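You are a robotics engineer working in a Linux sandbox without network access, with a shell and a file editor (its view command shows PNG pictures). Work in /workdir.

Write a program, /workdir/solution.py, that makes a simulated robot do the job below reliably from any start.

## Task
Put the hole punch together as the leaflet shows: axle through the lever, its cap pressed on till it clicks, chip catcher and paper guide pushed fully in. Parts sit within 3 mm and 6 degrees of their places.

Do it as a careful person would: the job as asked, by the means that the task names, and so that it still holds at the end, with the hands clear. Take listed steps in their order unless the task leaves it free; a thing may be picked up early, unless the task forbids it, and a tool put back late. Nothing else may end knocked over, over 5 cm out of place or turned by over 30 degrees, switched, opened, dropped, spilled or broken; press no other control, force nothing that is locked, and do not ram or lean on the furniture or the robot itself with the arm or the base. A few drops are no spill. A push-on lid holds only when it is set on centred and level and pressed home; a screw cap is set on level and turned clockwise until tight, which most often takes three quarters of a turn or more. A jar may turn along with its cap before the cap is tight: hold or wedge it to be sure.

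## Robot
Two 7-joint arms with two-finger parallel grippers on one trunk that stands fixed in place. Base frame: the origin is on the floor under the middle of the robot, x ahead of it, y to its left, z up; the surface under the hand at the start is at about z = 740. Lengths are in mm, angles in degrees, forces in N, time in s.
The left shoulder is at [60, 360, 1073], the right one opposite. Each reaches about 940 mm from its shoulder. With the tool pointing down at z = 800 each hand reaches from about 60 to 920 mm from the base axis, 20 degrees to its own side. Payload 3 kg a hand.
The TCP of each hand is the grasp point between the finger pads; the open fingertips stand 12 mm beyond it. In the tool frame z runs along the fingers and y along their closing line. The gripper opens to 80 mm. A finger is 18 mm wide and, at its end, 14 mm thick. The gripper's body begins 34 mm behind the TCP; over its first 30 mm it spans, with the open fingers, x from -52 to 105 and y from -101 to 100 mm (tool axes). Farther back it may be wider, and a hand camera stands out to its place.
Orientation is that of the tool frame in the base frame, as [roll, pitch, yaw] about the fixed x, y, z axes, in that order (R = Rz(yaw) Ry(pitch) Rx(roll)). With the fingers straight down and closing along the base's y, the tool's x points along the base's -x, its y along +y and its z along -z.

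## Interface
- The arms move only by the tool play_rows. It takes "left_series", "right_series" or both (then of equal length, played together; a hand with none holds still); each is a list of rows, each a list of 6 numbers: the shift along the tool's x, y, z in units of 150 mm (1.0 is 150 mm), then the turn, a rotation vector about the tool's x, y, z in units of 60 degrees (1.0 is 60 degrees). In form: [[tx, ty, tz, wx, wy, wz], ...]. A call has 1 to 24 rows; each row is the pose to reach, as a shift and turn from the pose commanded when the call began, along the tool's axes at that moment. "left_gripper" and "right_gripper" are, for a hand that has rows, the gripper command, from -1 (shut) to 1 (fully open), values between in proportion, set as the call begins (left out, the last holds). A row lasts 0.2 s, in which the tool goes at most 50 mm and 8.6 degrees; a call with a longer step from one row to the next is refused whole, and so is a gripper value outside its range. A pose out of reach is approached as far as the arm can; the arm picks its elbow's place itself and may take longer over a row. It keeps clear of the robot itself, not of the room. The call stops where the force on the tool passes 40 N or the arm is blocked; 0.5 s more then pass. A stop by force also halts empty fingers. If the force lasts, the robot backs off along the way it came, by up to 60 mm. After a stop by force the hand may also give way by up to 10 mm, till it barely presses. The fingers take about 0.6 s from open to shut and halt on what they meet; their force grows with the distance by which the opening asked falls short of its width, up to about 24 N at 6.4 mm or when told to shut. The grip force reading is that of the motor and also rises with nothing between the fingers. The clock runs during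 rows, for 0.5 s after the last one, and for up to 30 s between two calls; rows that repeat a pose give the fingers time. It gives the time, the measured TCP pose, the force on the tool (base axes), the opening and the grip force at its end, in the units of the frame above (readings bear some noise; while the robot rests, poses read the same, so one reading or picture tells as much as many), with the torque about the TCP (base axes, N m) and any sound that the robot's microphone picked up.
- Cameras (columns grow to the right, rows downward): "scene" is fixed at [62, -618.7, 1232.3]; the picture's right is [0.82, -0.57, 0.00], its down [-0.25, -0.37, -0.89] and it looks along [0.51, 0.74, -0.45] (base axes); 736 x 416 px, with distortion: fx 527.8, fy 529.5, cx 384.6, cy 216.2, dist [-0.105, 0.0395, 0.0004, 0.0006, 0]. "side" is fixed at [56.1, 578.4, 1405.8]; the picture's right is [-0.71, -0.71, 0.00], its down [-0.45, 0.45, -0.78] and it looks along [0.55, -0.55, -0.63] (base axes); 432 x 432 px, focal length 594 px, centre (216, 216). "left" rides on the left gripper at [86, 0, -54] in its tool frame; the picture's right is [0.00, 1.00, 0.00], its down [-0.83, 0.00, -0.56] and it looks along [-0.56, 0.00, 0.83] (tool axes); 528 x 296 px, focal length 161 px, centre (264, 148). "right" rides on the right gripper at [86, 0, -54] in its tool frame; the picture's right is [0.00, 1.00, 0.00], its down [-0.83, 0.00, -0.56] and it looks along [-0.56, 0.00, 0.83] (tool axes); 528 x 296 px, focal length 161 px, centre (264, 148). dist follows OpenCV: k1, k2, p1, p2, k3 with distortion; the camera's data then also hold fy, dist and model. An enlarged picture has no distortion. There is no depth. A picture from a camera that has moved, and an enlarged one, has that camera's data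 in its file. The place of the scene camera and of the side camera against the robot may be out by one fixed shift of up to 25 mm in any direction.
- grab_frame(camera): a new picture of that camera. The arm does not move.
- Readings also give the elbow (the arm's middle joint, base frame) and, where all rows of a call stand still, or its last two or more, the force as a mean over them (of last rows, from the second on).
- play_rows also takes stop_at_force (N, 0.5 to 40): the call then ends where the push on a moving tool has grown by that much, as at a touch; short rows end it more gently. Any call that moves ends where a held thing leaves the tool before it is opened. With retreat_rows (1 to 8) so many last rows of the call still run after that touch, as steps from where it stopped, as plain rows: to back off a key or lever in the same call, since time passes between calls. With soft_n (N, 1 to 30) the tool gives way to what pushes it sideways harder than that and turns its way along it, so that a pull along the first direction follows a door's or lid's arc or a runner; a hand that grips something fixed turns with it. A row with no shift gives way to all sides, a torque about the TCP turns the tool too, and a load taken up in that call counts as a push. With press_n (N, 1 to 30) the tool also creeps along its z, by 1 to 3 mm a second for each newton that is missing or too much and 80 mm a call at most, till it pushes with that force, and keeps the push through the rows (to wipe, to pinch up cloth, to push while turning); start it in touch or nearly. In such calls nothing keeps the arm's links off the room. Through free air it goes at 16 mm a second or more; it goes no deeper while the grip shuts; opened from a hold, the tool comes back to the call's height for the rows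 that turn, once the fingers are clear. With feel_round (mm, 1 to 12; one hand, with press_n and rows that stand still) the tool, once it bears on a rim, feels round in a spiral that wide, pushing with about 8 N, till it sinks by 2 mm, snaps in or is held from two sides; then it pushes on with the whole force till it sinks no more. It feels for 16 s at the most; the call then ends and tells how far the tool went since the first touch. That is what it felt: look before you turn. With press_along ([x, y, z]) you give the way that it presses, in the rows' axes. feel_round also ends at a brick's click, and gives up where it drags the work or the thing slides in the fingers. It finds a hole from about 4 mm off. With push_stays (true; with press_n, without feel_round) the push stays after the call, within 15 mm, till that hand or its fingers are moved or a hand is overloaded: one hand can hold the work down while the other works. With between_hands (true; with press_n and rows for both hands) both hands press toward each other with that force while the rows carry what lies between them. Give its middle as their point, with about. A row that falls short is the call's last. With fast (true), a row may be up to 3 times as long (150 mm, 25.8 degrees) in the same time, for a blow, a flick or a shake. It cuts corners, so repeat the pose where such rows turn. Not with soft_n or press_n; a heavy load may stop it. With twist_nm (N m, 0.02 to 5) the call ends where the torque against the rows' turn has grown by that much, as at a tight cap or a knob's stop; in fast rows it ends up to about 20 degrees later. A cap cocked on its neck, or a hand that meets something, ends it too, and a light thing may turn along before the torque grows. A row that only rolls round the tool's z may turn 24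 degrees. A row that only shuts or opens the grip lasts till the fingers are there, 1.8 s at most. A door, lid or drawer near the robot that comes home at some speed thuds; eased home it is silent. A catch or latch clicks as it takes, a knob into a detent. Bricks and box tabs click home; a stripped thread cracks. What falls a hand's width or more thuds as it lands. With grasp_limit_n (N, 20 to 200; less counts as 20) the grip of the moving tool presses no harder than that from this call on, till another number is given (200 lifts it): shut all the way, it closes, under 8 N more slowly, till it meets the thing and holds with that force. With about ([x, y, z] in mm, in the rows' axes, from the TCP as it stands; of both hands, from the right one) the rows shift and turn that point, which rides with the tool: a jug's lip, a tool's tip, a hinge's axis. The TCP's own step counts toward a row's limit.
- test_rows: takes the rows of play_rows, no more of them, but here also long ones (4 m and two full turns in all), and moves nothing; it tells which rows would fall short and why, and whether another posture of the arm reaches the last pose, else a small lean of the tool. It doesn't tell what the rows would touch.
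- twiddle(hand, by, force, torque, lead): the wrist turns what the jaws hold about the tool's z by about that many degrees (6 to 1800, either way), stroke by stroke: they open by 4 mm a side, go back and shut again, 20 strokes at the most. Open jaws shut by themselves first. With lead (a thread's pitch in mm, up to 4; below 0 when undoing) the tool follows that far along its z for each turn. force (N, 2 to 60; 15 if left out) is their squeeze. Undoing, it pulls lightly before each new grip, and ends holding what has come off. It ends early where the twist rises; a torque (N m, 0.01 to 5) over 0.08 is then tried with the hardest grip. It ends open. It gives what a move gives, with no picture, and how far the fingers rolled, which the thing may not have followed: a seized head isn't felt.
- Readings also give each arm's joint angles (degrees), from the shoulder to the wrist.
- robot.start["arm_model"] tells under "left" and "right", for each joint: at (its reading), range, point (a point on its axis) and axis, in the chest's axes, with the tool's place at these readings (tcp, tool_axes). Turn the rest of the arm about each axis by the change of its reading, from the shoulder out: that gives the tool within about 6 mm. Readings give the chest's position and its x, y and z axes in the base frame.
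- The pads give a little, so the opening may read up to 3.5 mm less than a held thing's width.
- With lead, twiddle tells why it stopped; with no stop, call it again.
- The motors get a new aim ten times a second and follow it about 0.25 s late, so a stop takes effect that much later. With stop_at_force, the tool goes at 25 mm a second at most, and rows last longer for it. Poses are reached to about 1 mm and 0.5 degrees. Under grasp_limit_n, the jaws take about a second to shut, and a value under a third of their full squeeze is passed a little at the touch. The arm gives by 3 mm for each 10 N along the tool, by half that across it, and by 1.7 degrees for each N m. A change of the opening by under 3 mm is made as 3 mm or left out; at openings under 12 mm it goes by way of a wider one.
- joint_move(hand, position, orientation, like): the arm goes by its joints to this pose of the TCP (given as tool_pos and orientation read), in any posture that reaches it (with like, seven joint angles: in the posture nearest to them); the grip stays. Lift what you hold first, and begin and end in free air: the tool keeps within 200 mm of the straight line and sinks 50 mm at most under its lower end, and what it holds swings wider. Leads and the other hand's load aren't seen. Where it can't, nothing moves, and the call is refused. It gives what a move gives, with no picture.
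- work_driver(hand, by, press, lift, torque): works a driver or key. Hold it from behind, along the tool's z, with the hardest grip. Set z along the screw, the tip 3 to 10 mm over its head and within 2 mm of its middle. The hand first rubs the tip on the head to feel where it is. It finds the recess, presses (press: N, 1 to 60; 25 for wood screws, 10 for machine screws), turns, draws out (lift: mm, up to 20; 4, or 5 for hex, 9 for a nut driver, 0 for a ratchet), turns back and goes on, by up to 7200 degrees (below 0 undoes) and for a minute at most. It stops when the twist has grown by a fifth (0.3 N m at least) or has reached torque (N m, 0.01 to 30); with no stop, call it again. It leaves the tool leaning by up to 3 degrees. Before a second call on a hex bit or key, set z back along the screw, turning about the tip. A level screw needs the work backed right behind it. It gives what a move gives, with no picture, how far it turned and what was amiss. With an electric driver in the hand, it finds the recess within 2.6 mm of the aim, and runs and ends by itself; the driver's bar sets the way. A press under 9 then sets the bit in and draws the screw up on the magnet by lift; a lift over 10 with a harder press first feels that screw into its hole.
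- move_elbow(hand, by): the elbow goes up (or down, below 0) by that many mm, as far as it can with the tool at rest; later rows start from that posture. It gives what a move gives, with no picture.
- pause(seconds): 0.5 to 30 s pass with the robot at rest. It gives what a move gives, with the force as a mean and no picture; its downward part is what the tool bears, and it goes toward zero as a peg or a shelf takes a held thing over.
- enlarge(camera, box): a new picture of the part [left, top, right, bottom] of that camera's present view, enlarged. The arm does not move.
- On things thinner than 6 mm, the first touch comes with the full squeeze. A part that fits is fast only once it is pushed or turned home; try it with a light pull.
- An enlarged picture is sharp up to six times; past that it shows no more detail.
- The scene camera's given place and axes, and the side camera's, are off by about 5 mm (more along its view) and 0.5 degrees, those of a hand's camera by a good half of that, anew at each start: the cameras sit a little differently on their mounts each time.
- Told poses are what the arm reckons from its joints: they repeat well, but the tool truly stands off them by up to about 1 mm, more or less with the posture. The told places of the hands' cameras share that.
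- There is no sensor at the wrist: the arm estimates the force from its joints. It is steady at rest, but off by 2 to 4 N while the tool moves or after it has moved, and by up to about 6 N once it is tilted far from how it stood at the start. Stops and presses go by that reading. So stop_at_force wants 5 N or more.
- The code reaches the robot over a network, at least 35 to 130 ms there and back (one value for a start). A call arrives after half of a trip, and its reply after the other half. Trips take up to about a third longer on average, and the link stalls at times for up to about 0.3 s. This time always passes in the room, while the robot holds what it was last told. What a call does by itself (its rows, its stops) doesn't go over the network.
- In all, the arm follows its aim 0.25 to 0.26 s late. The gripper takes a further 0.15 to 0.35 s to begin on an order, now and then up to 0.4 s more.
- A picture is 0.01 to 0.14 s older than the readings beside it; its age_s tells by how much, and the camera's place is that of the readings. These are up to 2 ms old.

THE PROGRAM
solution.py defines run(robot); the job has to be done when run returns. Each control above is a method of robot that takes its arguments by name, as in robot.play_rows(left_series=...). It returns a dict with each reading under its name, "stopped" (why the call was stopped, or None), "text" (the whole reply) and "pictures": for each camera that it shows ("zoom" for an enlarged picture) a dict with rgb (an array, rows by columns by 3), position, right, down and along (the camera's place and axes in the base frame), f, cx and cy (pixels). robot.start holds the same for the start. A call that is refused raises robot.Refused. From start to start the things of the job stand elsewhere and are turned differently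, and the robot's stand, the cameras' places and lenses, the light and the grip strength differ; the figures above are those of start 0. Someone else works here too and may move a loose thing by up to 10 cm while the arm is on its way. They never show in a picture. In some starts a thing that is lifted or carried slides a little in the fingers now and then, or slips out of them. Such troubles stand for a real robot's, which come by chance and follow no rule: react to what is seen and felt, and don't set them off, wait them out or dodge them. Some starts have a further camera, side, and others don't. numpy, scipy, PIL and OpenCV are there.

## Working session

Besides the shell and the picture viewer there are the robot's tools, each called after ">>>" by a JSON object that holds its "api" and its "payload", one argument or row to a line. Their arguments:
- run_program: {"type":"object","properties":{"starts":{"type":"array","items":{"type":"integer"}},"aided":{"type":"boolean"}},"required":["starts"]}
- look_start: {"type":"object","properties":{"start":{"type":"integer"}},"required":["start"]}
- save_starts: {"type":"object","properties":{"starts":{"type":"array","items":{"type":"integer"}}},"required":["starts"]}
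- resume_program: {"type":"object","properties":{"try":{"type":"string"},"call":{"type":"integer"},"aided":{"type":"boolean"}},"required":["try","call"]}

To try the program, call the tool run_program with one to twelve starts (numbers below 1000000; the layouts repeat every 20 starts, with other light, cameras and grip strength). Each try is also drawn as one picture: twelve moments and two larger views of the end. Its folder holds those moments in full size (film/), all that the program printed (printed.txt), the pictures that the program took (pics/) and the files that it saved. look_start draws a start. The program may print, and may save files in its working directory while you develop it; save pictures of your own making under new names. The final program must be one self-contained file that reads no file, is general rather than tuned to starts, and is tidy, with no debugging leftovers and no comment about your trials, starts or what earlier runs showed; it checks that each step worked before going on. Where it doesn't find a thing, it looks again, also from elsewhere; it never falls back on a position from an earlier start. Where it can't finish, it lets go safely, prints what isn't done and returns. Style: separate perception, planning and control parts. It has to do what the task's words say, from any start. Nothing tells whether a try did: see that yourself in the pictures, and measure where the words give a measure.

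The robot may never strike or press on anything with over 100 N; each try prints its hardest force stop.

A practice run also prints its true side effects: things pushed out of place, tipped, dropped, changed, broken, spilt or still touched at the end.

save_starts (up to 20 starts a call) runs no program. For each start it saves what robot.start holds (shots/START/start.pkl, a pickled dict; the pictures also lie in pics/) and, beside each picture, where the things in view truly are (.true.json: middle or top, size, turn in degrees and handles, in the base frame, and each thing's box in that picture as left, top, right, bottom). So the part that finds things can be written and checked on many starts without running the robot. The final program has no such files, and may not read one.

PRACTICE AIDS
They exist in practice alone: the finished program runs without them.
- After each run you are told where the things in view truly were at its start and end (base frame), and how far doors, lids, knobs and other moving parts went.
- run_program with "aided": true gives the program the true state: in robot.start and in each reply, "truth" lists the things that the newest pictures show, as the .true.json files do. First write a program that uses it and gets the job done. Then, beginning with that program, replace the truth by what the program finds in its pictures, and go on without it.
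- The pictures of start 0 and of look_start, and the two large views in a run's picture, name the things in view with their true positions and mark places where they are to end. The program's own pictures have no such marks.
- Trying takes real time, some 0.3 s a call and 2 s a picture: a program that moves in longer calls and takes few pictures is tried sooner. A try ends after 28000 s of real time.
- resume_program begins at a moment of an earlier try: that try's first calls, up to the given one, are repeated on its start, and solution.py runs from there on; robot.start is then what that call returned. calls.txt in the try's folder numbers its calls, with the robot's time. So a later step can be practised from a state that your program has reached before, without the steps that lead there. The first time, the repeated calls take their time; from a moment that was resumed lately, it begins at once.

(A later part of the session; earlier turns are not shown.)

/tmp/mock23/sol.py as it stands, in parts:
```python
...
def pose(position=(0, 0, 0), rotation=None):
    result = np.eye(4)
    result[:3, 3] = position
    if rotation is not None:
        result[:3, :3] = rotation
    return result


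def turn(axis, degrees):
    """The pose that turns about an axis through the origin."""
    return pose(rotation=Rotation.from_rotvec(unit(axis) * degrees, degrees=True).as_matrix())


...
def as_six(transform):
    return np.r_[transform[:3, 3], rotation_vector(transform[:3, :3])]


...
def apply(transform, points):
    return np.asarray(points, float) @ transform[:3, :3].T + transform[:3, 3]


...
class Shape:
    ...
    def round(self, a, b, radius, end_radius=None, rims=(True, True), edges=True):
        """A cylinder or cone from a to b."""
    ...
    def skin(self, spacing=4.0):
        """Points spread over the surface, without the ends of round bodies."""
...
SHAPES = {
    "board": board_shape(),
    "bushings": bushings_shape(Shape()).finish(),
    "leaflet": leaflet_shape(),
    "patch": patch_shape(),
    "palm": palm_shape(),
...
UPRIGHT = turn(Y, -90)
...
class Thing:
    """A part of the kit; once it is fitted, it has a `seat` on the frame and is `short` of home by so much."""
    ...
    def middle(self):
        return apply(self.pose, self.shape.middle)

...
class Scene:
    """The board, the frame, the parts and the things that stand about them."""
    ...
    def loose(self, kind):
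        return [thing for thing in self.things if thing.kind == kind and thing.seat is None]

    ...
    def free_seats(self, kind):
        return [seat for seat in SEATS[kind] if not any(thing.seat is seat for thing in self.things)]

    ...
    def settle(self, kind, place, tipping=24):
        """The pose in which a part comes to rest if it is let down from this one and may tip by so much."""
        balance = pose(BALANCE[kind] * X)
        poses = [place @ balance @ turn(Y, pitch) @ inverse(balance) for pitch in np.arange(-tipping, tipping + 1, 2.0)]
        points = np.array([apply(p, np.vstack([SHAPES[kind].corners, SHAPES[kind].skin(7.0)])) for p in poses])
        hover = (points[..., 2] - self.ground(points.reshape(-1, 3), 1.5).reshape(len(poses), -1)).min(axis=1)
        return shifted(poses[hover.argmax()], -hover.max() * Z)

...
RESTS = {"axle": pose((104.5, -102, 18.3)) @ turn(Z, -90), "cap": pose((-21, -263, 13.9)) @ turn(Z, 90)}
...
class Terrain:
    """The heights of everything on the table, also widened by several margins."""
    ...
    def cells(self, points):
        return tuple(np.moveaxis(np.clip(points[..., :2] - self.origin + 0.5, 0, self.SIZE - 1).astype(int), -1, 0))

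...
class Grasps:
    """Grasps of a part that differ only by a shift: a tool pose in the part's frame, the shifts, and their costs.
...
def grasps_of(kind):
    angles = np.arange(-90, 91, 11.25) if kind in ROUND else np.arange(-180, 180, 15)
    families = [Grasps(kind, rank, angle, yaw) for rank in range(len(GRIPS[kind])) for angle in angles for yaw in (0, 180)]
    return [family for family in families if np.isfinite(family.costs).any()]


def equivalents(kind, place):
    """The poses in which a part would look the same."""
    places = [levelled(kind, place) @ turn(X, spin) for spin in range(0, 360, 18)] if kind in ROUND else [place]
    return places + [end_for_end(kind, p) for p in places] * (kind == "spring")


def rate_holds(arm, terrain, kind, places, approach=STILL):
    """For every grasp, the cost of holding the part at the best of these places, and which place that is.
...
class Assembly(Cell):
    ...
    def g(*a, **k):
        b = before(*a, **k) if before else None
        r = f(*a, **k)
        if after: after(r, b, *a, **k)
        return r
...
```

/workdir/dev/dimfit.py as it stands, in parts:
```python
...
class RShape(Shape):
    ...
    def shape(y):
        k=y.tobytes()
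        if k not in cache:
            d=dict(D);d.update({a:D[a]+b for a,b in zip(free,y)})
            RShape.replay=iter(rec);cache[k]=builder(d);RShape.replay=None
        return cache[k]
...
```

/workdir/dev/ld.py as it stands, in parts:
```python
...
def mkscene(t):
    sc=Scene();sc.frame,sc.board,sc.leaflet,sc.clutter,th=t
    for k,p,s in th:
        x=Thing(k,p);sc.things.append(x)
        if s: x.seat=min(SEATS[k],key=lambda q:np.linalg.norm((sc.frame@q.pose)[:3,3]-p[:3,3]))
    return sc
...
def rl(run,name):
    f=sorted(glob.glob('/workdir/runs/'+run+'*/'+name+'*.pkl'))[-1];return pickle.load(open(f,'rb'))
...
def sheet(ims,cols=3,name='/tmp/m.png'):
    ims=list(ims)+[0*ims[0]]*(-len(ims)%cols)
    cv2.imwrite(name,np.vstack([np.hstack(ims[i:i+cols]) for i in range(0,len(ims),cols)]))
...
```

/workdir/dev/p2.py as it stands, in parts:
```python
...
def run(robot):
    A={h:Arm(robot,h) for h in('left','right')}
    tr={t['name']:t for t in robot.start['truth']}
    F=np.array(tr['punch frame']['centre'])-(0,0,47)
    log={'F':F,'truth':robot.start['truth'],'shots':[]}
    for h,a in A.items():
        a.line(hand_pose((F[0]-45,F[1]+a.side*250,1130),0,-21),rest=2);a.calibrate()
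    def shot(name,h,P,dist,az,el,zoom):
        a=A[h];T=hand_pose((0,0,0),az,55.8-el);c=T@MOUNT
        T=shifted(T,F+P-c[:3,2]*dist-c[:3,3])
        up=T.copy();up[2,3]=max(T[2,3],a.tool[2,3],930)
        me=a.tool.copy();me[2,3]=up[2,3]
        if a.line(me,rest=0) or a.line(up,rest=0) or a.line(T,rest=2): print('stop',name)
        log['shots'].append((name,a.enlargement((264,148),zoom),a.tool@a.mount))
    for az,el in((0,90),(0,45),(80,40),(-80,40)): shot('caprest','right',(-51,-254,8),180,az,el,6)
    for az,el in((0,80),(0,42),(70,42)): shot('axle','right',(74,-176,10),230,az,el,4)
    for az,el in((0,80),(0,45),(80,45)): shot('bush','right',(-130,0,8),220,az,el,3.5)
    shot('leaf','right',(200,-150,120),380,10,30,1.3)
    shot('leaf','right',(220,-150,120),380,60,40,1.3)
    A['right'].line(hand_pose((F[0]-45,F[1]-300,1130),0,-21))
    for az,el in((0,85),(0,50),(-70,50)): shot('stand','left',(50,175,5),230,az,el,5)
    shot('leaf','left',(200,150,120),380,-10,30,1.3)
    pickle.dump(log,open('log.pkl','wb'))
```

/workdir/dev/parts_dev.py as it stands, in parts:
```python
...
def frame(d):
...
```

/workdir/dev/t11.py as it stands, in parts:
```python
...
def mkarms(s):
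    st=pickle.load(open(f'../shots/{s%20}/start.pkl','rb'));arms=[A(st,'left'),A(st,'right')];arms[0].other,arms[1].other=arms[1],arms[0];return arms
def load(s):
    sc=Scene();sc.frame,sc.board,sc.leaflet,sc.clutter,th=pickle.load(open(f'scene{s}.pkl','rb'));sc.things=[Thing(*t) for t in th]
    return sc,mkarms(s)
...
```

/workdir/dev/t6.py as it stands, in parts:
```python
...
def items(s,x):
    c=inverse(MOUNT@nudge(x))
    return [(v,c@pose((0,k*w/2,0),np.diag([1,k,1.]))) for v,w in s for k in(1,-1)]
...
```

```bash
cd /workdir/dev; export OMP_NUM_THREADS=1 OPENBLAS_NUM_THREADS=1; cat t11.py; sed -n '/^\[263/,/^\[305/p' ../runs/021_start0/trace.txt | cut -c1-200; cat > t31.py <<'E'
from t11 import *
scn,kind,p=rl(sys.argv[1],sys.argv[2]);sc=mkscene(scn);arms=mkarms(int(sys.argv[1].split('start')[1]))
th=min(sc.loose(kind),key=lambda t:np.abs(t.pose-p).sum())
te=Terrain(sc,[th]);F=grasps_of(kind);base=np.array([f.costs for f in F])
for arm in arms:
    c,_=rate_holds(arm,te,kind,equivalents(kind,th.pose));print(arm.hand,'take ',np.round((c+base).min(axis=1),1))
    for seat in sc.free_seats(kind):
        c,_=rate_holds(arm,te,kind,equivalents(kind,sc.frame@seat.pose));print(arm.hand,'give',seat.pose[1,3],np.round(np.where(Grasps.SHALLOW,np.inf,c+base).min(axis=1),1))
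print([(round(np.degrees(np.arctan2(f.tool[0,2],-f.tool[2,2]))),int(f.tool[1,1])) for f in F])
E
python3 t31.py 021_start1 p133;python3 t31.py 021_start4 p187
```

```text
from ld import *
import time,sys
class A:
    def __init__(s,st,h):
        s.hand=h;s.side=1 if h=='left' else -1;s.kinematics=Kinematics(st,h);s.load=None;s.opening=30
        s.tool=hand_pose((430,s.side*440,1100),-s.side*25,-15);s.parked=s.angles=s.kinematics.postures(s.tool[None])[0][0]
def desc(T):
    l,y=lean_and_yaw(T);z=T[:3,2];return 'lean%2.0f@%4.0f yaw%4.0f cam%s'%(np.linalg.norm(l),np.degrees(np.arctan2(z[1],z[0])),y,'low' if T[2,0]<-.01 else 'high')
def mkarms(s):
    st=pickle.load(open(f'../shots/{s%20}/start.pkl','rb'));arms=[A(st,'left'),A(st,'right')];arms[0].other,arms[1].other=arms[1],arms[0];return arms
def load(s):
    sc=Scene();sc.frame,sc.board,sc.leaflet,sc.clutter,th=pickle.load(open(f'scene{s}.pkl','rb'));sc.things=[Thing(*t) for t in th]
    return sc,mkarms(s)
def legs(sc,arms,th):
    kind=th.kind;seats=[q for q in SEATS[kind] if not any(q is t.seat for t in sc.fitted(kind))]
    th.pose=sc.snap(kind,th.pose)
    for leg in range(3):
        t0=time.time();p=plan_transfer(sc,arms,th,seats)
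        if p is None: print(kind,'NO PLAN',th.middle-sc.frame[:3,3],th.pose[:3,0]);break
        print('%-7s %-5s %.1f'%(kind,p.arm.hand,p.cost),np.round(th.middle-sc.frame[:3,3]),'ax%.1f'%th.pose[2,0],'|',desc(p.origin@p.grasp),'|',desc(p.goal@p.grasp),'| g',p.grasp[:3,3],'short %d'%p.short if p.seat else 'STAGE %s'%np.round(p.goal[:3,3]),'%.0fs'%(time.time()-t0))
        th.pose=p.goal
        if p.seat: break
    th.seat=(p.seat if p and p.seat else seats[0]);sc.move_frame(sc.frame)
if __name__=='__main__':
  for s in map(int,sys.argv[1:]):
    sc,arms=load(s);print('==',s,sc.frame[:3,3])
    for kind in 'spring spring pin pin lever axle cap catcher guide'.split():
        if sc.loose(kind): legs(sc,arms,sc.loose(kind)[0])
[263|663]   shut left 33.9 24.0
[268|684]   face right [ 728  -85 1091] lean34@120 yaw-60 q[14 41  0 58 32 92 71] d[-6  4 -1] gap 67
[272|698]   face right [ 762 -144 1049] lean28@120 yaw120 q[  -2   47   22   55   11   88 -106] d[ 14 -10   4] gap 134
[274|700]   share frame 0.42 [628.8   37.07 747.71   0.05   0.14   0.16]
[274|700]   slid False
[274|701]   share lever 0.43 in hand [-65.73   0.17  11.59   1.    -0.     0.  ]
[274|701] measure dframe [-0.55  0.52 -0.46  0.04  0.15  0.01] dload [ 0.46  0.09  0.06 -0.21 -0.18 -0.03] part [ 57.49  -0.62 123.93  -1.     0.    -0.  ]
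[277|705]   reach left [ 0.53  0.18 -0.48  0.02  0.07  0.09] F [-0.3  2.  -2.6]
[283|713]   share frame 0.41 [627.96  37.45 747.31   0.04   0.15   0.08]
[283|713]   slid False
[283|713]   share lever 0.45 in hand [-65.73   0.16  11.61   1.    -0.     0.  ]
[283|713] measure dframe [-0.18  0.35  0.   -0.   -0.   -0.07] dload [-0.01  0.    0.    0.    0.02  0.01] part [ 57.27  -0.83 110.77  -1.     0.     0.  ]
[292|730]   share frame 0.43 [628.06  37.89 747.31   0.04   0.15   0.04]
[292|730]   slid True
[292|730]   share lever 0.14 in hand [-69.63   0.38   7.17   1.    -0.     0.02]
[292|733]   share lever 0.43 in hand [-64.73   0.31  -8.57   0.95  -0.     0.3 ]
[292|733] measure dframe [-0.57  0.65  0.   -0.   -0.   -0.02] dload [  1.5   -0.02  -0.26  -0.65 -17.16  -0.13] part [ 56.95  -0.61 110.67  -0.95  -0.    -0.3 ]
[296|751]   call left {'stop_at_force': 7} stopped: stopped in row 4 ( [] [621.2  37.2 843.8] F [0.  1.5 0. ] Fo [2.4 1.2 0.1] w 33.9
[301|771]   face left [646  61 955] lean2@20 yaw-160 q[  37   25  -11  102    4   52 -135] d[-17   9  -6] gap 368
[304|778]   face left [630  71 953] lean13@-19 yaw-20 q[ 61  22 -34 116  18  33  -5] d[-35  22 -15] gap 348
[305|779]   share frame 0.37 [630.29  35.03 748.04   0.03  -0.05  -0.13]
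left take  [inf inf inf inf inf inf inf inf inf inf inf inf inf inf inf inf inf inf inf inf inf inf inf inf inf inf inf inf]
left give -40.0 [inf inf inf inf inf inf inf inf inf inf inf inf inf inf inf 2.2 2.4 1.9 2.  1.6 1.3 1.3 1.1 1.1 1.  1.  1.  1. ]
left give 40.0 [inf inf inf inf inf inf inf inf inf inf inf inf inf inf inf 2.5 3.5 2.  3.  1.7 1.5 1.4 1.1 1.1 1.  1.  1.  1. ]
right take  [inf inf inf inf inf inf inf inf inf inf inf inf inf inf inf inf inf inf inf inf inf inf inf inf inf inf inf inf]
right give -40.0 [inf inf inf inf inf inf inf inf inf inf inf inf inf inf inf 2.4 3.5 1.9 2.1 1.6 1.3 1.3 1.1 1.1 1.  1.  1.  1. ]
right give 40.0 [inf inf inf inf inf inf inf inf inf inf inf inf inf inf inf 2.1 2.4 1.8 1.7 1.5 1.2 1.3 1.1 1.1 1.  1.  1.  1. ]
[(56, 1), (56, -1), (45, 1), (45, -1), (34, 0), (34, 0), (23, 1), (22, -1), (11, 1), (11, -1), (0, 1), (0, -1), (-11, 1), (-11, -1), (-22, 1), (-23, -1), (-34, 0), (-34, 0), (-45, 1), (-45, -1), (-56, 1), (-56, -1), (-67, 1), (-68, -1), (-79, 1), (-79, -1), (-90, 1), (-90, -1)]
left take  [inf inf inf inf inf inf inf inf inf inf inf inf inf inf inf inf inf inf inf inf inf inf inf inf inf inf inf inf]
left give -40.0 [inf inf inf inf inf inf inf inf inf inf inf inf inf inf inf 2.1 2.4 1.8 1.7 1.5 1.3 1.3 1.1 1.1 1.  1.  1.  1. ]
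right take  [inf inf inf inf inf inf inf inf inf inf inf inf inf inf inf inf inf inf inf inf inf inf inf inf inf inf inf inf]
right give -40.0 [inf inf inf inf inf inf inf inf inf inf inf inf inf inf inf 2.6 3.3 2.2 2.7 1.7 1.5 1.4 1.1 1.1 1.  1.  1.  1. ]
[(56, 1), (56, -1), (45, 1), (45, -1), (34, 0), (34, 0), (23, 1), (22, -1), (11, 1), (11, -1), (0, 1), (0, -1), (-11, 1), (-11, -1), (-22, 1), (-23, -1), (-34, 0), (-34, 0), (-45, 1), (-45, -1), (-56, 1), (-56, -1), (-67, 1), (-68, -1), (-79, 1), (-79, -1), (-90, 1), (-90, -1)]
```

```bash
cd /workdir/dev; cat show.py; python3 show.py 021_start10 275 282 290
```

```text
import sys,glob,cv2,numpy as np
run=sorted(glob.glob('/workdir/runs/'+sys.argv[1]+'*'))[-1]
fs=[f for p in sys.argv[2:] for f in sorted(glob.glob(run+'/d'+p+'*.jpg'))]
tiles=[]
for f in fs:
    im=cv2.imread(f)
    for y in range(0,im.shape[0],296):
        for x in range(0,im.shape[1],528):
            t=im[y:y+296,x:x+528].copy()
            if t.mean()>2:
                cv2.putText(t,f.split('/')[-1][:-4],(3,14),0,0.5,(0,255,255),1);tiles.append(t)
cols=3 if len(tiles)>4 else 2
tiles+=[0*tiles[0]]*(-len(tiles)%cols)
cv2.imwrite('/tmp/m.png',np.vstack([np.hstack(tiles[i:i+cols]) for i in range(0,len(tiles),cols)]));print(len(tiles))
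9
```

View /tmp/m.png

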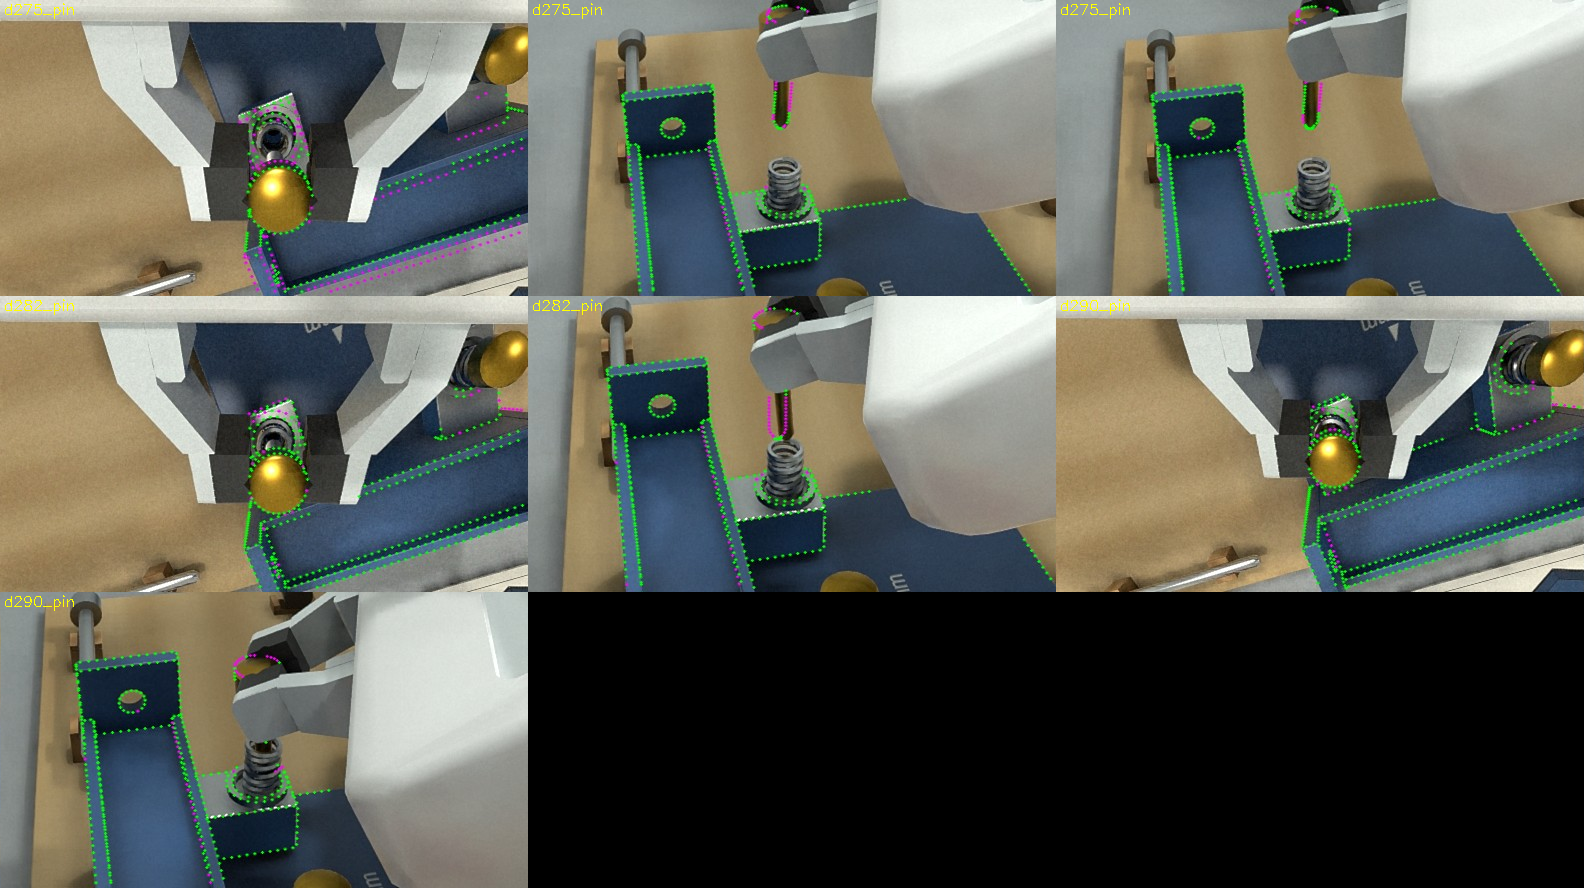

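```bash
cd /workdir/dev; export OMP_NUM_THREADS=1 OPENBLAS_NUM_THREADS=1; cat > t32.py <<'E'
from t11 import *
ims=[]
for run,n in zip(sys.argv[1::2],sys.argv[2::2]):
    scn,kind,p=rl(run,n);sc=mkscene(scn)
    th=min(sc.loose(kind),key=lambda t:np.abs(t.pose-p).sum());te=Terrain(sc,[th])
    print(as_six(sc.leaflet) if sc.leaflet is not None else None,as_six(sc.board),th.pose[:3,3],th.pose[:3,0],[(t.kind,t.middle.round()) for t in sc.things])
    im=cv2.applyColorMap(np.clip((te.heights-735)*2.5,0,255).astype(np.uint8),cv2.COLORMAP_JET)
    for q in apply(th.pose,th.shape.skin()): im[te.cells(q)]=255
    ims.append(im[150:850,250:1150][::-1,::-1])
cv2.imwrite('/tmp/m.png',np.hstack(ims))
E
python3 t32.py 021_start1 p133 021_start4 p187
```

```text
[858.58  47.01 740.27   0.     0.    -4.93] [650.33  37.23 748.27   0.     0.     0.07] [ 701.29 -205.86  750.82] [0.03 0.99 0.14] [('lever', array([710., 234., 770.])), ('catcher', array([ 612., -162.,  761.])), ('guide', array([539., 324., 763.])), ('axle', array([ 755., -140.,  767.])), ('pin', array([ 702., -182.,  754.])), ('pin', array([737., 136., 754.])), ('cap', array([ 630., -217.,  762.])), ('spring', array([693.,  -6., 803.])), ('spring', array([694.,  74., 802.]))]
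[843.75  56.96 739.96   0.     0.     1.51] [650.77 -14.93 747.96   0.     0.     0.01] [ 735.35 -104.87  750.63] [-0.95  0.28  0.13] [('lever', array([711., 185., 770.])), ('catcher', array([ 503., -266.,  753.])), ('guide', array([505., 187., 760.])), ('axle', array([ 755., -191.,  766.])), ('pin', array([713., -98., 754.])), ('cap', array([ 630., -268.,  762.])), ('spring', array([695.,  24., 803.])), ('spring', array([695., -56., 803.])), ('pin', array([696.,  24., 798.]))]
```

View /tmp/m.png

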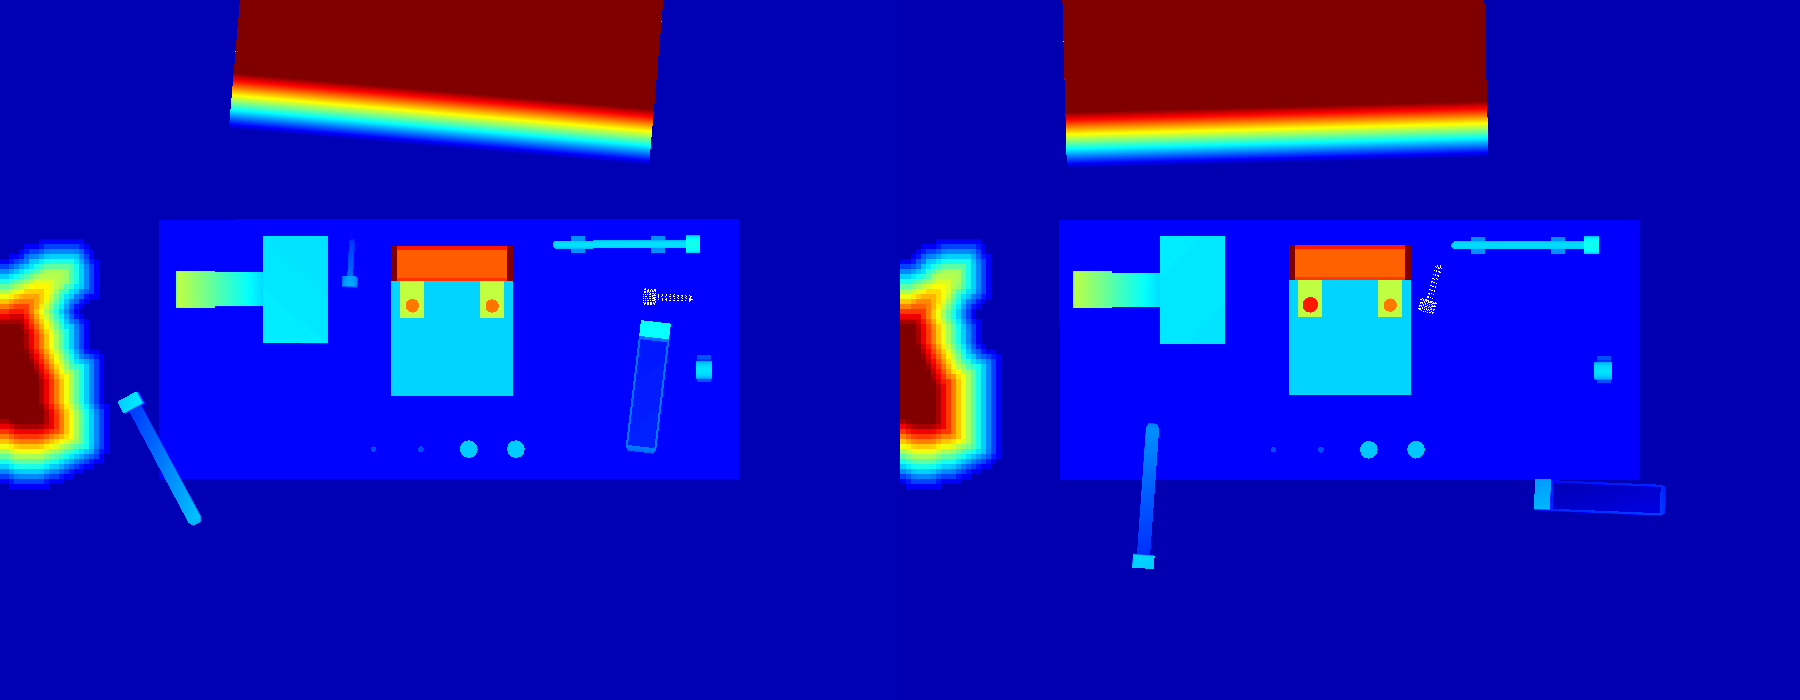

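```bash
cd /workdir/dev; export OMP_NUM_THREADS=1 OPENBLAS_NUM_THREADS=1; ls ../shots | tr '\n' ' '; cat src/10_shapes.py; python3 - <<'E'
from t11 import *
import json
def truth(s):
    T={}
    for f in glob.glob(f'../shots/{s}/pics/*.true.json'):
        d=json.load(open(f))
        for t in (d if isinstance(d,list) else d.get('things',d)): T[t['name'],tuple(t['middle'])]=t
    return list(T.values())
print(truth(2)[:2])
for s in (22,23,26,32):
    sc,_=load(s)
    for t in sc.things:
        m=min(truth(s-20),key=lambda q:np.linalg.norm(np.array(q['middle'])-t.middle))
        h=np.degrees(np.arctan2(t.pose[1,0],t.pose[0,0]))
        print(t.kind,m['name'],(np.array(m['middle'])-t.middle).round(),m['middle'][2],m.get('size'),round((h-[v for k,v in m.items() if 'turn' in k][0])%360),round(t.pose[2,0],2))
E
```

```text
0 1 10 11 12 13 14 15 16 17 18 19 2 3 4 5 6 7 8 9 
# ======================================================================================================================
# Shapes
# ======================================================================================================================

class Shape:
    """A union of convex solids, with points sampled on its edges (for vision) and on its skin (for clearance)."""

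    FACETS = 12

    def __init__(self, spacing=2.5, shiny=False, detail=4.0, trust=1.0):
        """The real thing's edges are like the shape's down to `detail` pixels a mm, and count in fits with `trust`."""
        self.spacing, self.shiny, self.detail, self.trust = spacing, shiny, detail, trust
        self.solids, self.rings, self.samples, self.creases, self.stripes = [], [], [], [], []

    def count(self, length, spacing=None):
        return max(2, int(length / (spacing or self.spacing) + 0.637))

    def line(self, a, b, radii=(0, 0)):
        """A straight edge; with radii, one side of the outline of a round body about that line."""
        a, b = np.array(a, float), np.array(b, float)
        n = self.count(np.linalg.norm(b - a))
        t = (np.arange(n)[:, None] + 0.5) / n
        self.samples.append(np.hstack([a + t * (b - a), np.tile(unit(b - a), (n, 1)),
                                       radii[0] + t * (radii[1] - radii[0])]))

    def outline(self, corners):
        for a, b in zip(corners, np.roll(corners, 1, axis=0)):
            self.line(a, b)

    def circle(self, centre, axis, radius):
        u, v = across(axis)
        n = max(16, self.count(2 * np.pi * radius))
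        t = np.arange(n)[:, None] * 2 * np.pi / n
        self.samples.append(np.hstack([centre + radius * (np.cos(t) * u + np.sin(t) * v),
                                       np.cos(t) * v - np.sin(t) * u, np.zeros((n, 1))]))

    def stripe(self, centre, axis, radius):
        """A circle that stands for a texture of edges, whose exact places are not known."""
        self.circle(centre, axis, radius)
        self.stripes.append(self.samples.pop())

    def loft(self, near, far, edges=True):
        """The convex solid between two polygons with equally many corners."""
        near, far = np.array(near, float), np.array(far, float)
        near_next, far_next = np.roll(near, 1, axis=0), np.roll(far, 1, axis=0)
        normals = np.vstack([np.cross(far_next - near, far - near_next),
                             np.cross(near[1] - near[0], near[2] - near[1]), np.cross(far[1] - far[0], far[2] - far[1])])
        anchors = np.vstack([near, near[0], far[0]])
        middle = (near.mean(axis=0) + far.mean(axis=0)) / 2
        normals = unit(normals) * np.sign(np.sum(normals * (anchors - middle), axis=1))[:, None]
        planes = np.column_stack([normals, -np.sum(normals * anchors, axis=1)])
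        self.solids.append(planes[np.arange(self.FACETS + 2) % len(planes)])
        self.rings.append((near, far))
        if edges:
            first = len(self.samples)
            self.outline(near)
            self.outline(far)
            for a, b in zip(near, far):
                self.line(a, b)
            self.creases += self.samples[first:]
            del self.samples[first:]

    def box(self, x, y, z, edges=True):
        rings = [[(x[0], y[0], h), (x[1], y[0], h), (x[1], y[1], h), (x[0], y[1], h)] for h in z]
        self.loft(*rings, edges)

    def round(self, a, b, radius, end_radius=None, rims=(True, True), edges=True):
        """A cylinder or cone from a to b."""
        a, b = np.array(a, float), np.array(b, float)
        radii = np.array([radius, end_radius or radius])
        u, v = across(b - a)
        t = np.arange(self.FACETS)[:, None] * 2 * np.pi / self.FACETS
        ring = np.cos(t) * u + np.sin(t) * v
        self.loft(a + radii[0] * ring, b + radii[1] * ring, edges=False)
        if edges:
            self.line(a, b, radii)
            self.line(a, b, -radii)
            for centre, r, wanted in zip((a, b), radii, rims):
                if wanted:
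                    self.circle(centre, b - a, r)

    def finish(self):
        """Packs the shape into arrays; edges where two solids join flush are left out."""
        self.planes = np.array(self.solids).reshape(-1, self.FACETS + 2, 4)
        samples = [np.zeros((0, 7))] + self.samples
        if self.creases:
            creases = np.vstack(self.creases)
            u = unit(np.cross(creases[:, 3:6], (0.31, 0.17, 0.93)))
            v = np.cross(creases[:, 3:6], u)
            turns = np.arange(24) * np.pi / 12
            inside = sum(self.distance(creases[:, :3] + 0.4 * (np.cos(t) * u + np.sin(t) * v)) < 1e-3 for t in turns)
            samples.append(creases[(inside != 12) & (inside < 24)])
        self.sharp = sum(map(len, samples))
        samples = np.vstack(samples + self.stripes)
        self.points, self.tangents, self.radii = samples[:, :3], samples[:, 3:6], samples[:, 6]
        if self.rings:
            self.corners = np.vstack([np.vstack(ring) for ring in self.rings])
            self.middle = (self.corners.min(axis=0) + self.corners.max(axis=0)) / 2
            self.extent = np.linalg.norm(self.corners - self.middle, axis=1).max()
        return self

    def distance(self, points):
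        """A lower bound of each point's distance from the shape, below zero inside it."""
        return (self.planes[..., :3] @ points.T + self.planes[..., 3:]).max(axis=1).min(axis=0)

    def heights(self, points, inset):
        """The height of the upright solids that each point lies over by more than the inset."""
        tops = np.array([max(near[:, 2].max(), far[:, 2].max()) for near, far in self.rings])
        walls = np.abs(self.planes[..., 2:3]) < 0.1
        over = np.where(walls, self.planes[..., :2] @ points[:, :2].T + self.planes[..., 3:], -np.inf).max(axis=1) < -inset
        return np.where(over, tops[:, None], -np.inf).max(axis=0)

    def hides(self, points, eye):
        """Whether the shape lies between each point and the eye."""
        if not len(self.planes):
            return np.zeros(len(points), bool)
        start = self.planes[..., :3] @ points.T + self.planes[..., 3:] + 0.25
        rate = self.planes[..., :3] @ (eye - points).T
        crossing = -start / np.where(np.abs(rate) < 1e-9, 1e-9, rate)
        enter = np.where(rate <= -1e-9, crossing, 0).max(axis=1)
        leave = np.where(rate > -1e-9, crossing, 1).min(axis=1)
        return (np.maximum(enter, 0) < np.minimum(leave, 1)).any(axis=0)

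    def edge_points(self, eye, chosen=slice(None)):
        """The edge samples as they appear from the eye: those on round bodies move out to the outline."""
        points, tangents, radii = self.points[chosen], self.tangents[chosen], self.radii[chosen, None]
        offset = eye - points
        offset -= tangents * np.sum(offset * tangents, axis=1, keepdims=True)
        cosine = np.minimum(np.abs(radii) / np.maximum(np.linalg.norm(offset, axis=1, keepdims=True), 1e-6), 1)
        toward = unit(offset)
        return points + np.abs(radii) * cosine * toward + radii * np.sqrt(1 - cosine ** 2) * np.cross(tangents, toward)

    @functools.cache
    def skin(self, spacing=4.0):
        """Points spread over the surface, without the ends of round bodies."""
        patches = []
        for near, far in self.rings:
            patches += [(near[i - 1], near[i], far[i - 1], far[i]) for i in range(len(near))]
            if len(near) == 4:
                patches += [ring[[0, 1, 3, 2]] for ring in (near, far)]
        points = []
        for a, b, c, d in patches:
            s = np.linspace(0, 1, self.count(max(np.linalg.norm(b - a), np.linalg.norm(d - c)), spacing) + 1)
            t = np.linspace(0, 1, self.count(max(np.linalg.norm(c - a), np.linalg.norm(d - b)), spacing) + 1)
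            s, t = (m.reshape(-1, 1) for m in np.meshgrid(s, t))
            points.append((1 - t) * (a + s * (b - a)) + t * (c + s * (d - c)))
        points = np.vstack([self.corners] + points)
        return points[np.unique(np.round(points / (0.7 * spacing)), axis=0, return_index=True)[1]]
Traceback (most recent call last):
  File "<stdin>", line 9, in <module>
  File "<stdin>", line 7, in truth
KeyError: 'middle'
```

```bash
cd /workdir/dev; export OMP_NUM_THREADS=1 OPENBLAS_NUM_THREADS=1; head -c 500 ../shots/2/pics/000_side.true.json; ls ../shots/2/pics; python3 - <<'E'
from t11 import *
import json
def truth(s):
    T={}
    for f in glob.glob(f'../shots/{s}/pics/*.true.json'):
        d=json.load(open(f))
        for t in (d if isinstance(d,list) else d.get('things',d)):
            k=[k for k in t if 'middle' in k or 'centre' in k]
            if k: t['middle']=t[k[0]];T[t['name'],tuple(t['middle'])]=t
    return list(T.values())
print(truth(2)[:2])
for s in (22,23,26,32):
    sc,_=load(s)
    for t in sc.things:
        m=min(truth(s-20),key=lambda q:np.linalg.norm(np.array(q['middle'])-t.middle))
        h=np.degrees(np.arctan2(t.pose[1,0],t.pose[0,0]))
        print(t.kind,m['name'],(np.array(m['middle'])-t.middle).round(),m['middle'][2],m.get('size'),round((h-[v for k,v in m.items() if 'turn' in k or 'yaw' in k][0])%360),round(t.pose[2,0],2))
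E
```

```text
{"time_s": 0.0, "things": [{"name": "return spring", "centre": [670.0, 130.0, 758.0], "size": [14.0, 14.0, 20.0], "yaw": -89.0, "tilt": 0, "foot_top_z": [748.0, 768.0], "box": [152, 316, 162, 332]}, {"name": "punch pin", "centre": [463.0, 33.0, 750.0], "size": [16.0, 16.0, 48.0], "yaw": -117.0, "tilt": 96, "foot_top_z": [740.0, 761.0], "box": [244, 247, 273, 257]}, {"name": "return spring", "centre": [590.0, 133.0, 758.0], "size": [14.0, 14.0, 20.0], "yaw": 90.0, "tilt": 0, "foot_top_z": [748.0,000_left.json
000_left.png
000_left.true.json
000_right.json
000_right.png
000_right.true.json
000_scene.json
000_scene.png
000_scene.true.json
000_side.json
000_side.png
000_side.true.json
[{'name': 'return spring', 'centre': [670.0, 130.0, 758.0], 'size': [14.0, 14.0, 20.0], 'yaw': -89.0, 'tilt': 0, 'foot_top_z': [748.0, 768.0], 'box': [220, 155, 225, 162], 'middle': [670.0, 130.0, 758.0]}, {'name': 'punch pin', 'centre': [463.0, 33.0, 750.0], 'size': [16.0, 16.0, 48.0], 'yaw': -117.0, 'tilt': 96, 'foot_top_z': [740.0, 761.0], 'box': [167, 75, 176, 96], 'middle': [463.0, 33.0, 750.0]}]
lever punch lever [ 1. -0.  1.] 771.0 [108.0, 153.0, 45.0] 270 0.01
catcher chip catcher [-1. -1. -1.] 760.0 [131.0, 31.0, 26.0] 1 -0.01
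guide paper guide [1. 0. 0.] 762.0 [144.0, 22.0, 28.0] 180 0.0
axle lever axle [-2. -2.  0.] 766.0 [18.0, 18.0, 147.0] 90 0.01
pin punch pin [0. 2. 0.] 750.0 [16.0, 16.0, 48.0] 269 -0.06
pin punch pin [-1. -2. -2.] 746.0 [16.0, 16.0, 48.0] 288 -0.02
cap axle cap [-1. -1. -1.] 761.0 [18.0, 18.0, 18.0] 214 0.05
spring return spring [-0.  1.  0.] 758.0 [14.0, 14.0, 20.0] 213 1.0
spring return spring [-0.  0.  0.] 758.0 [14.0, 14.0, 20.0] 93 1.0
lever punch lever [1. 0. 2.] 760.0 [108.0, 153.0, 45.0] 270 -0.19
catcher chip catcher [ 1. -0. -0.] 753.0 [131.0, 31.0, 26.0] 359 -0.04
guide paper guide [2. 1. 0.] 754.0 [144.0, 22.0, 28.0] 180 0.0
axle lever axle [-1. -0.  0.] 766.0 [18.0, 18.0, 147.0] 89 0.01
pin punch pin [ 0. -1.  1.] 746.0 [16.0, 16.0, 48.0] 268 0.13
pin punch pin [2. 0. 1.] 750.0 [16.0, 16.0, 48.0] 270 -0.07
cap axle cap [ 0. -0. -1.] 761.0 [18.0, 18.0, 18.0] 214 0.05
spring return spring [2. 1. 1.] 758.0 [14.0, 14.0, 20.0] 225 1.0
spring return spring [-2. -0.  0.] 747.0 [14.0, 14.0, 20.0] 90 -0.0
lever punch lever [-1.  1.  1.] 771.0 [108.0, 153.0, 45.0] 270 0.01
catcher chip catcher [-1. -0. -0.] 753.0 [131.0, 31.0, 26.0] 359 -0.03
guide paper guide [-0. -0.  0.] 762.0 [144.0, 22.0, 28.0] 180 0.01
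axle lever axle [-1. -1. -0.] 766.0 [18.0, 18.0, 147.0] 90 0.0
pin punch pin [ 0. -0.  1.] 752.0 [16.0, 16.0, 48.0] 264 0.32
pin punch pin [-0.  2.  2.] 751.0 [16.0, 16.0, 48.0] 269 0.3
cap axle cap [ 0. -0. -1.] 761.0 [18.0, 18.0, 18.0] 214 0.06
spring return spring [-0.  1.  0.] 750.0 [14.0, 14.0, 20.0] 118 1.0
spring lever axle [-92. 280.  15.] 766.0 [18.0, 18.0, 147.0] 252 1.0
lever punch lever [-0.  1.  1.] 771.0 [108.0, 153.0, 45.0] 270 0.04
catcher chip catcher [ 0.  1. -0.] 753.0 [131.0, 31.0, 26.0] 360 0.01
guide paper guide [-1.  2.  0.] 759.0 [144.0, 22.0, 28.0] 180 -0.07
axle lever axle [-0.  0. -0.] 766.0 [18.0, 18.0, 147.0] 90 0.0
pin punch pin [1. 1. 0.] 746.0 [16.0, 16.0, 48.0] 272 0.17
pin punch pin [1. 1. 1.] 751.0 [16.0, 16.0, 48.0] 268 0.3
cap axle cap [ 1.  1. -1.] 761.0 [18.0, 18.0, 18.0] 214 0.06
spring return spring [-6.  3.  0.] 747.0 [14.0, 14.0, 20.0] 273 -0.05
spring return spring [-1.  1. -1.] 758.0 [14.0, 14.0, 20.0] 177 1.0
```

```bash
cd /workdir/dev; export OMP_NUM_THREADS=1 OPENBLAS_NUM_THREADS=1; cat > tr.py <<'E'
# scenes from the saved truth
from t11 import *
import json
NAMES={'return spring':'spring','punch pin':'pin','punch lever':'lever','lever axle':'axle','chip catcher':'catcher','paper guide':'guide','axle cap':'cap'}
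OFF={'spring':90,'pin':270,'lever':270,'axle':90,'catcher':0,'guide':180,'cap':214}
def truth(s):
    T={}
    for f in glob.glob(f'/workdir/shots/{s%20}/pics/*.true.json'):
        for t in json.load(open(f))['things']:
            if 'centre' in t: T[t['name'],tuple(t['centre'])]=t
    return list(T.values())
def true_scene(s):
    T=truth(s);g=lambda n:next((t for t in T if t['name']==n),None)
    sc=Scene();f=g('punch frame')['centre'];sc.frame=pose((f[0],f[1],748));sc.board=pose((f[0]-30,f[1],748))
    l=g('hole punch leaflet');sc.leaflet=pose((l['centre'][0]-96,l['centre'][1],740))@turn(Z,l['yaw']+90) if l else pose((f[0]+140,f[1],740))
    ref,_=load(22);sc.clutter=ref.clutter+np.r_[(sc.frame-ref.frame)[:2,3],0]
    for t in T:
        k=NAMES.get(t['name'])
        if not k: continue
        R=turn(Z,t['yaw']+OFF[k]);m=SHAPES[k].middle
        if k=='pin': R=R@turn(Y,t['tilt']-90)
        if k=='spring' and t['tilt']<20: R=UPRIGHT
        if k=='lever' and t['tilt']>2: R=R@turn(Y,t['tilt'])
        if k in RESTS: P=sc.board@RESTS[k]
        else:
            P=pose(t['centre'])@R@pose(-m)
            if k=='pin' and t['tilt']<20: pass
            elif k=='pin': P=sc.settle(k,P,2)
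            else: P=sc.settle(k,P,0 if k=='spring' else 12)
        sc.things.append(Thing(k,P))
    return sc,mkarms(s)
def hmap(sc):
    te=Terrain(sc);im=cv2.applyColorMap(np.clip((te.heights-735)*2.5,0,255).astype(np.uint8),cv2.COLORMAP_JET)
    for t in sc.things:
        if t.kind in('spring','pin'):
            for q in apply(t.pose,t.shape.skin(1.5)): im[te.cells(q)]=(255,255,255) if t.kind=='spring' else (0,200,255)
    return im[200:750,250:1150][::-1,::-1].copy()
if __name__=='__main__':
    ims=[]
    for s in range(20):
        sc,_=true_scene(s);im=cv2.resize(hmap(sc),(468,286),interpolation=cv2.INTER_AREA);cv2.putText(im,'%d n%d'%(s,len(sc.things)),(4,20),0,.7,(255,255,255),2);ims.append(im)
    sheet(ims,4)
E
python3 tr.py
```

```text
(no output)
```

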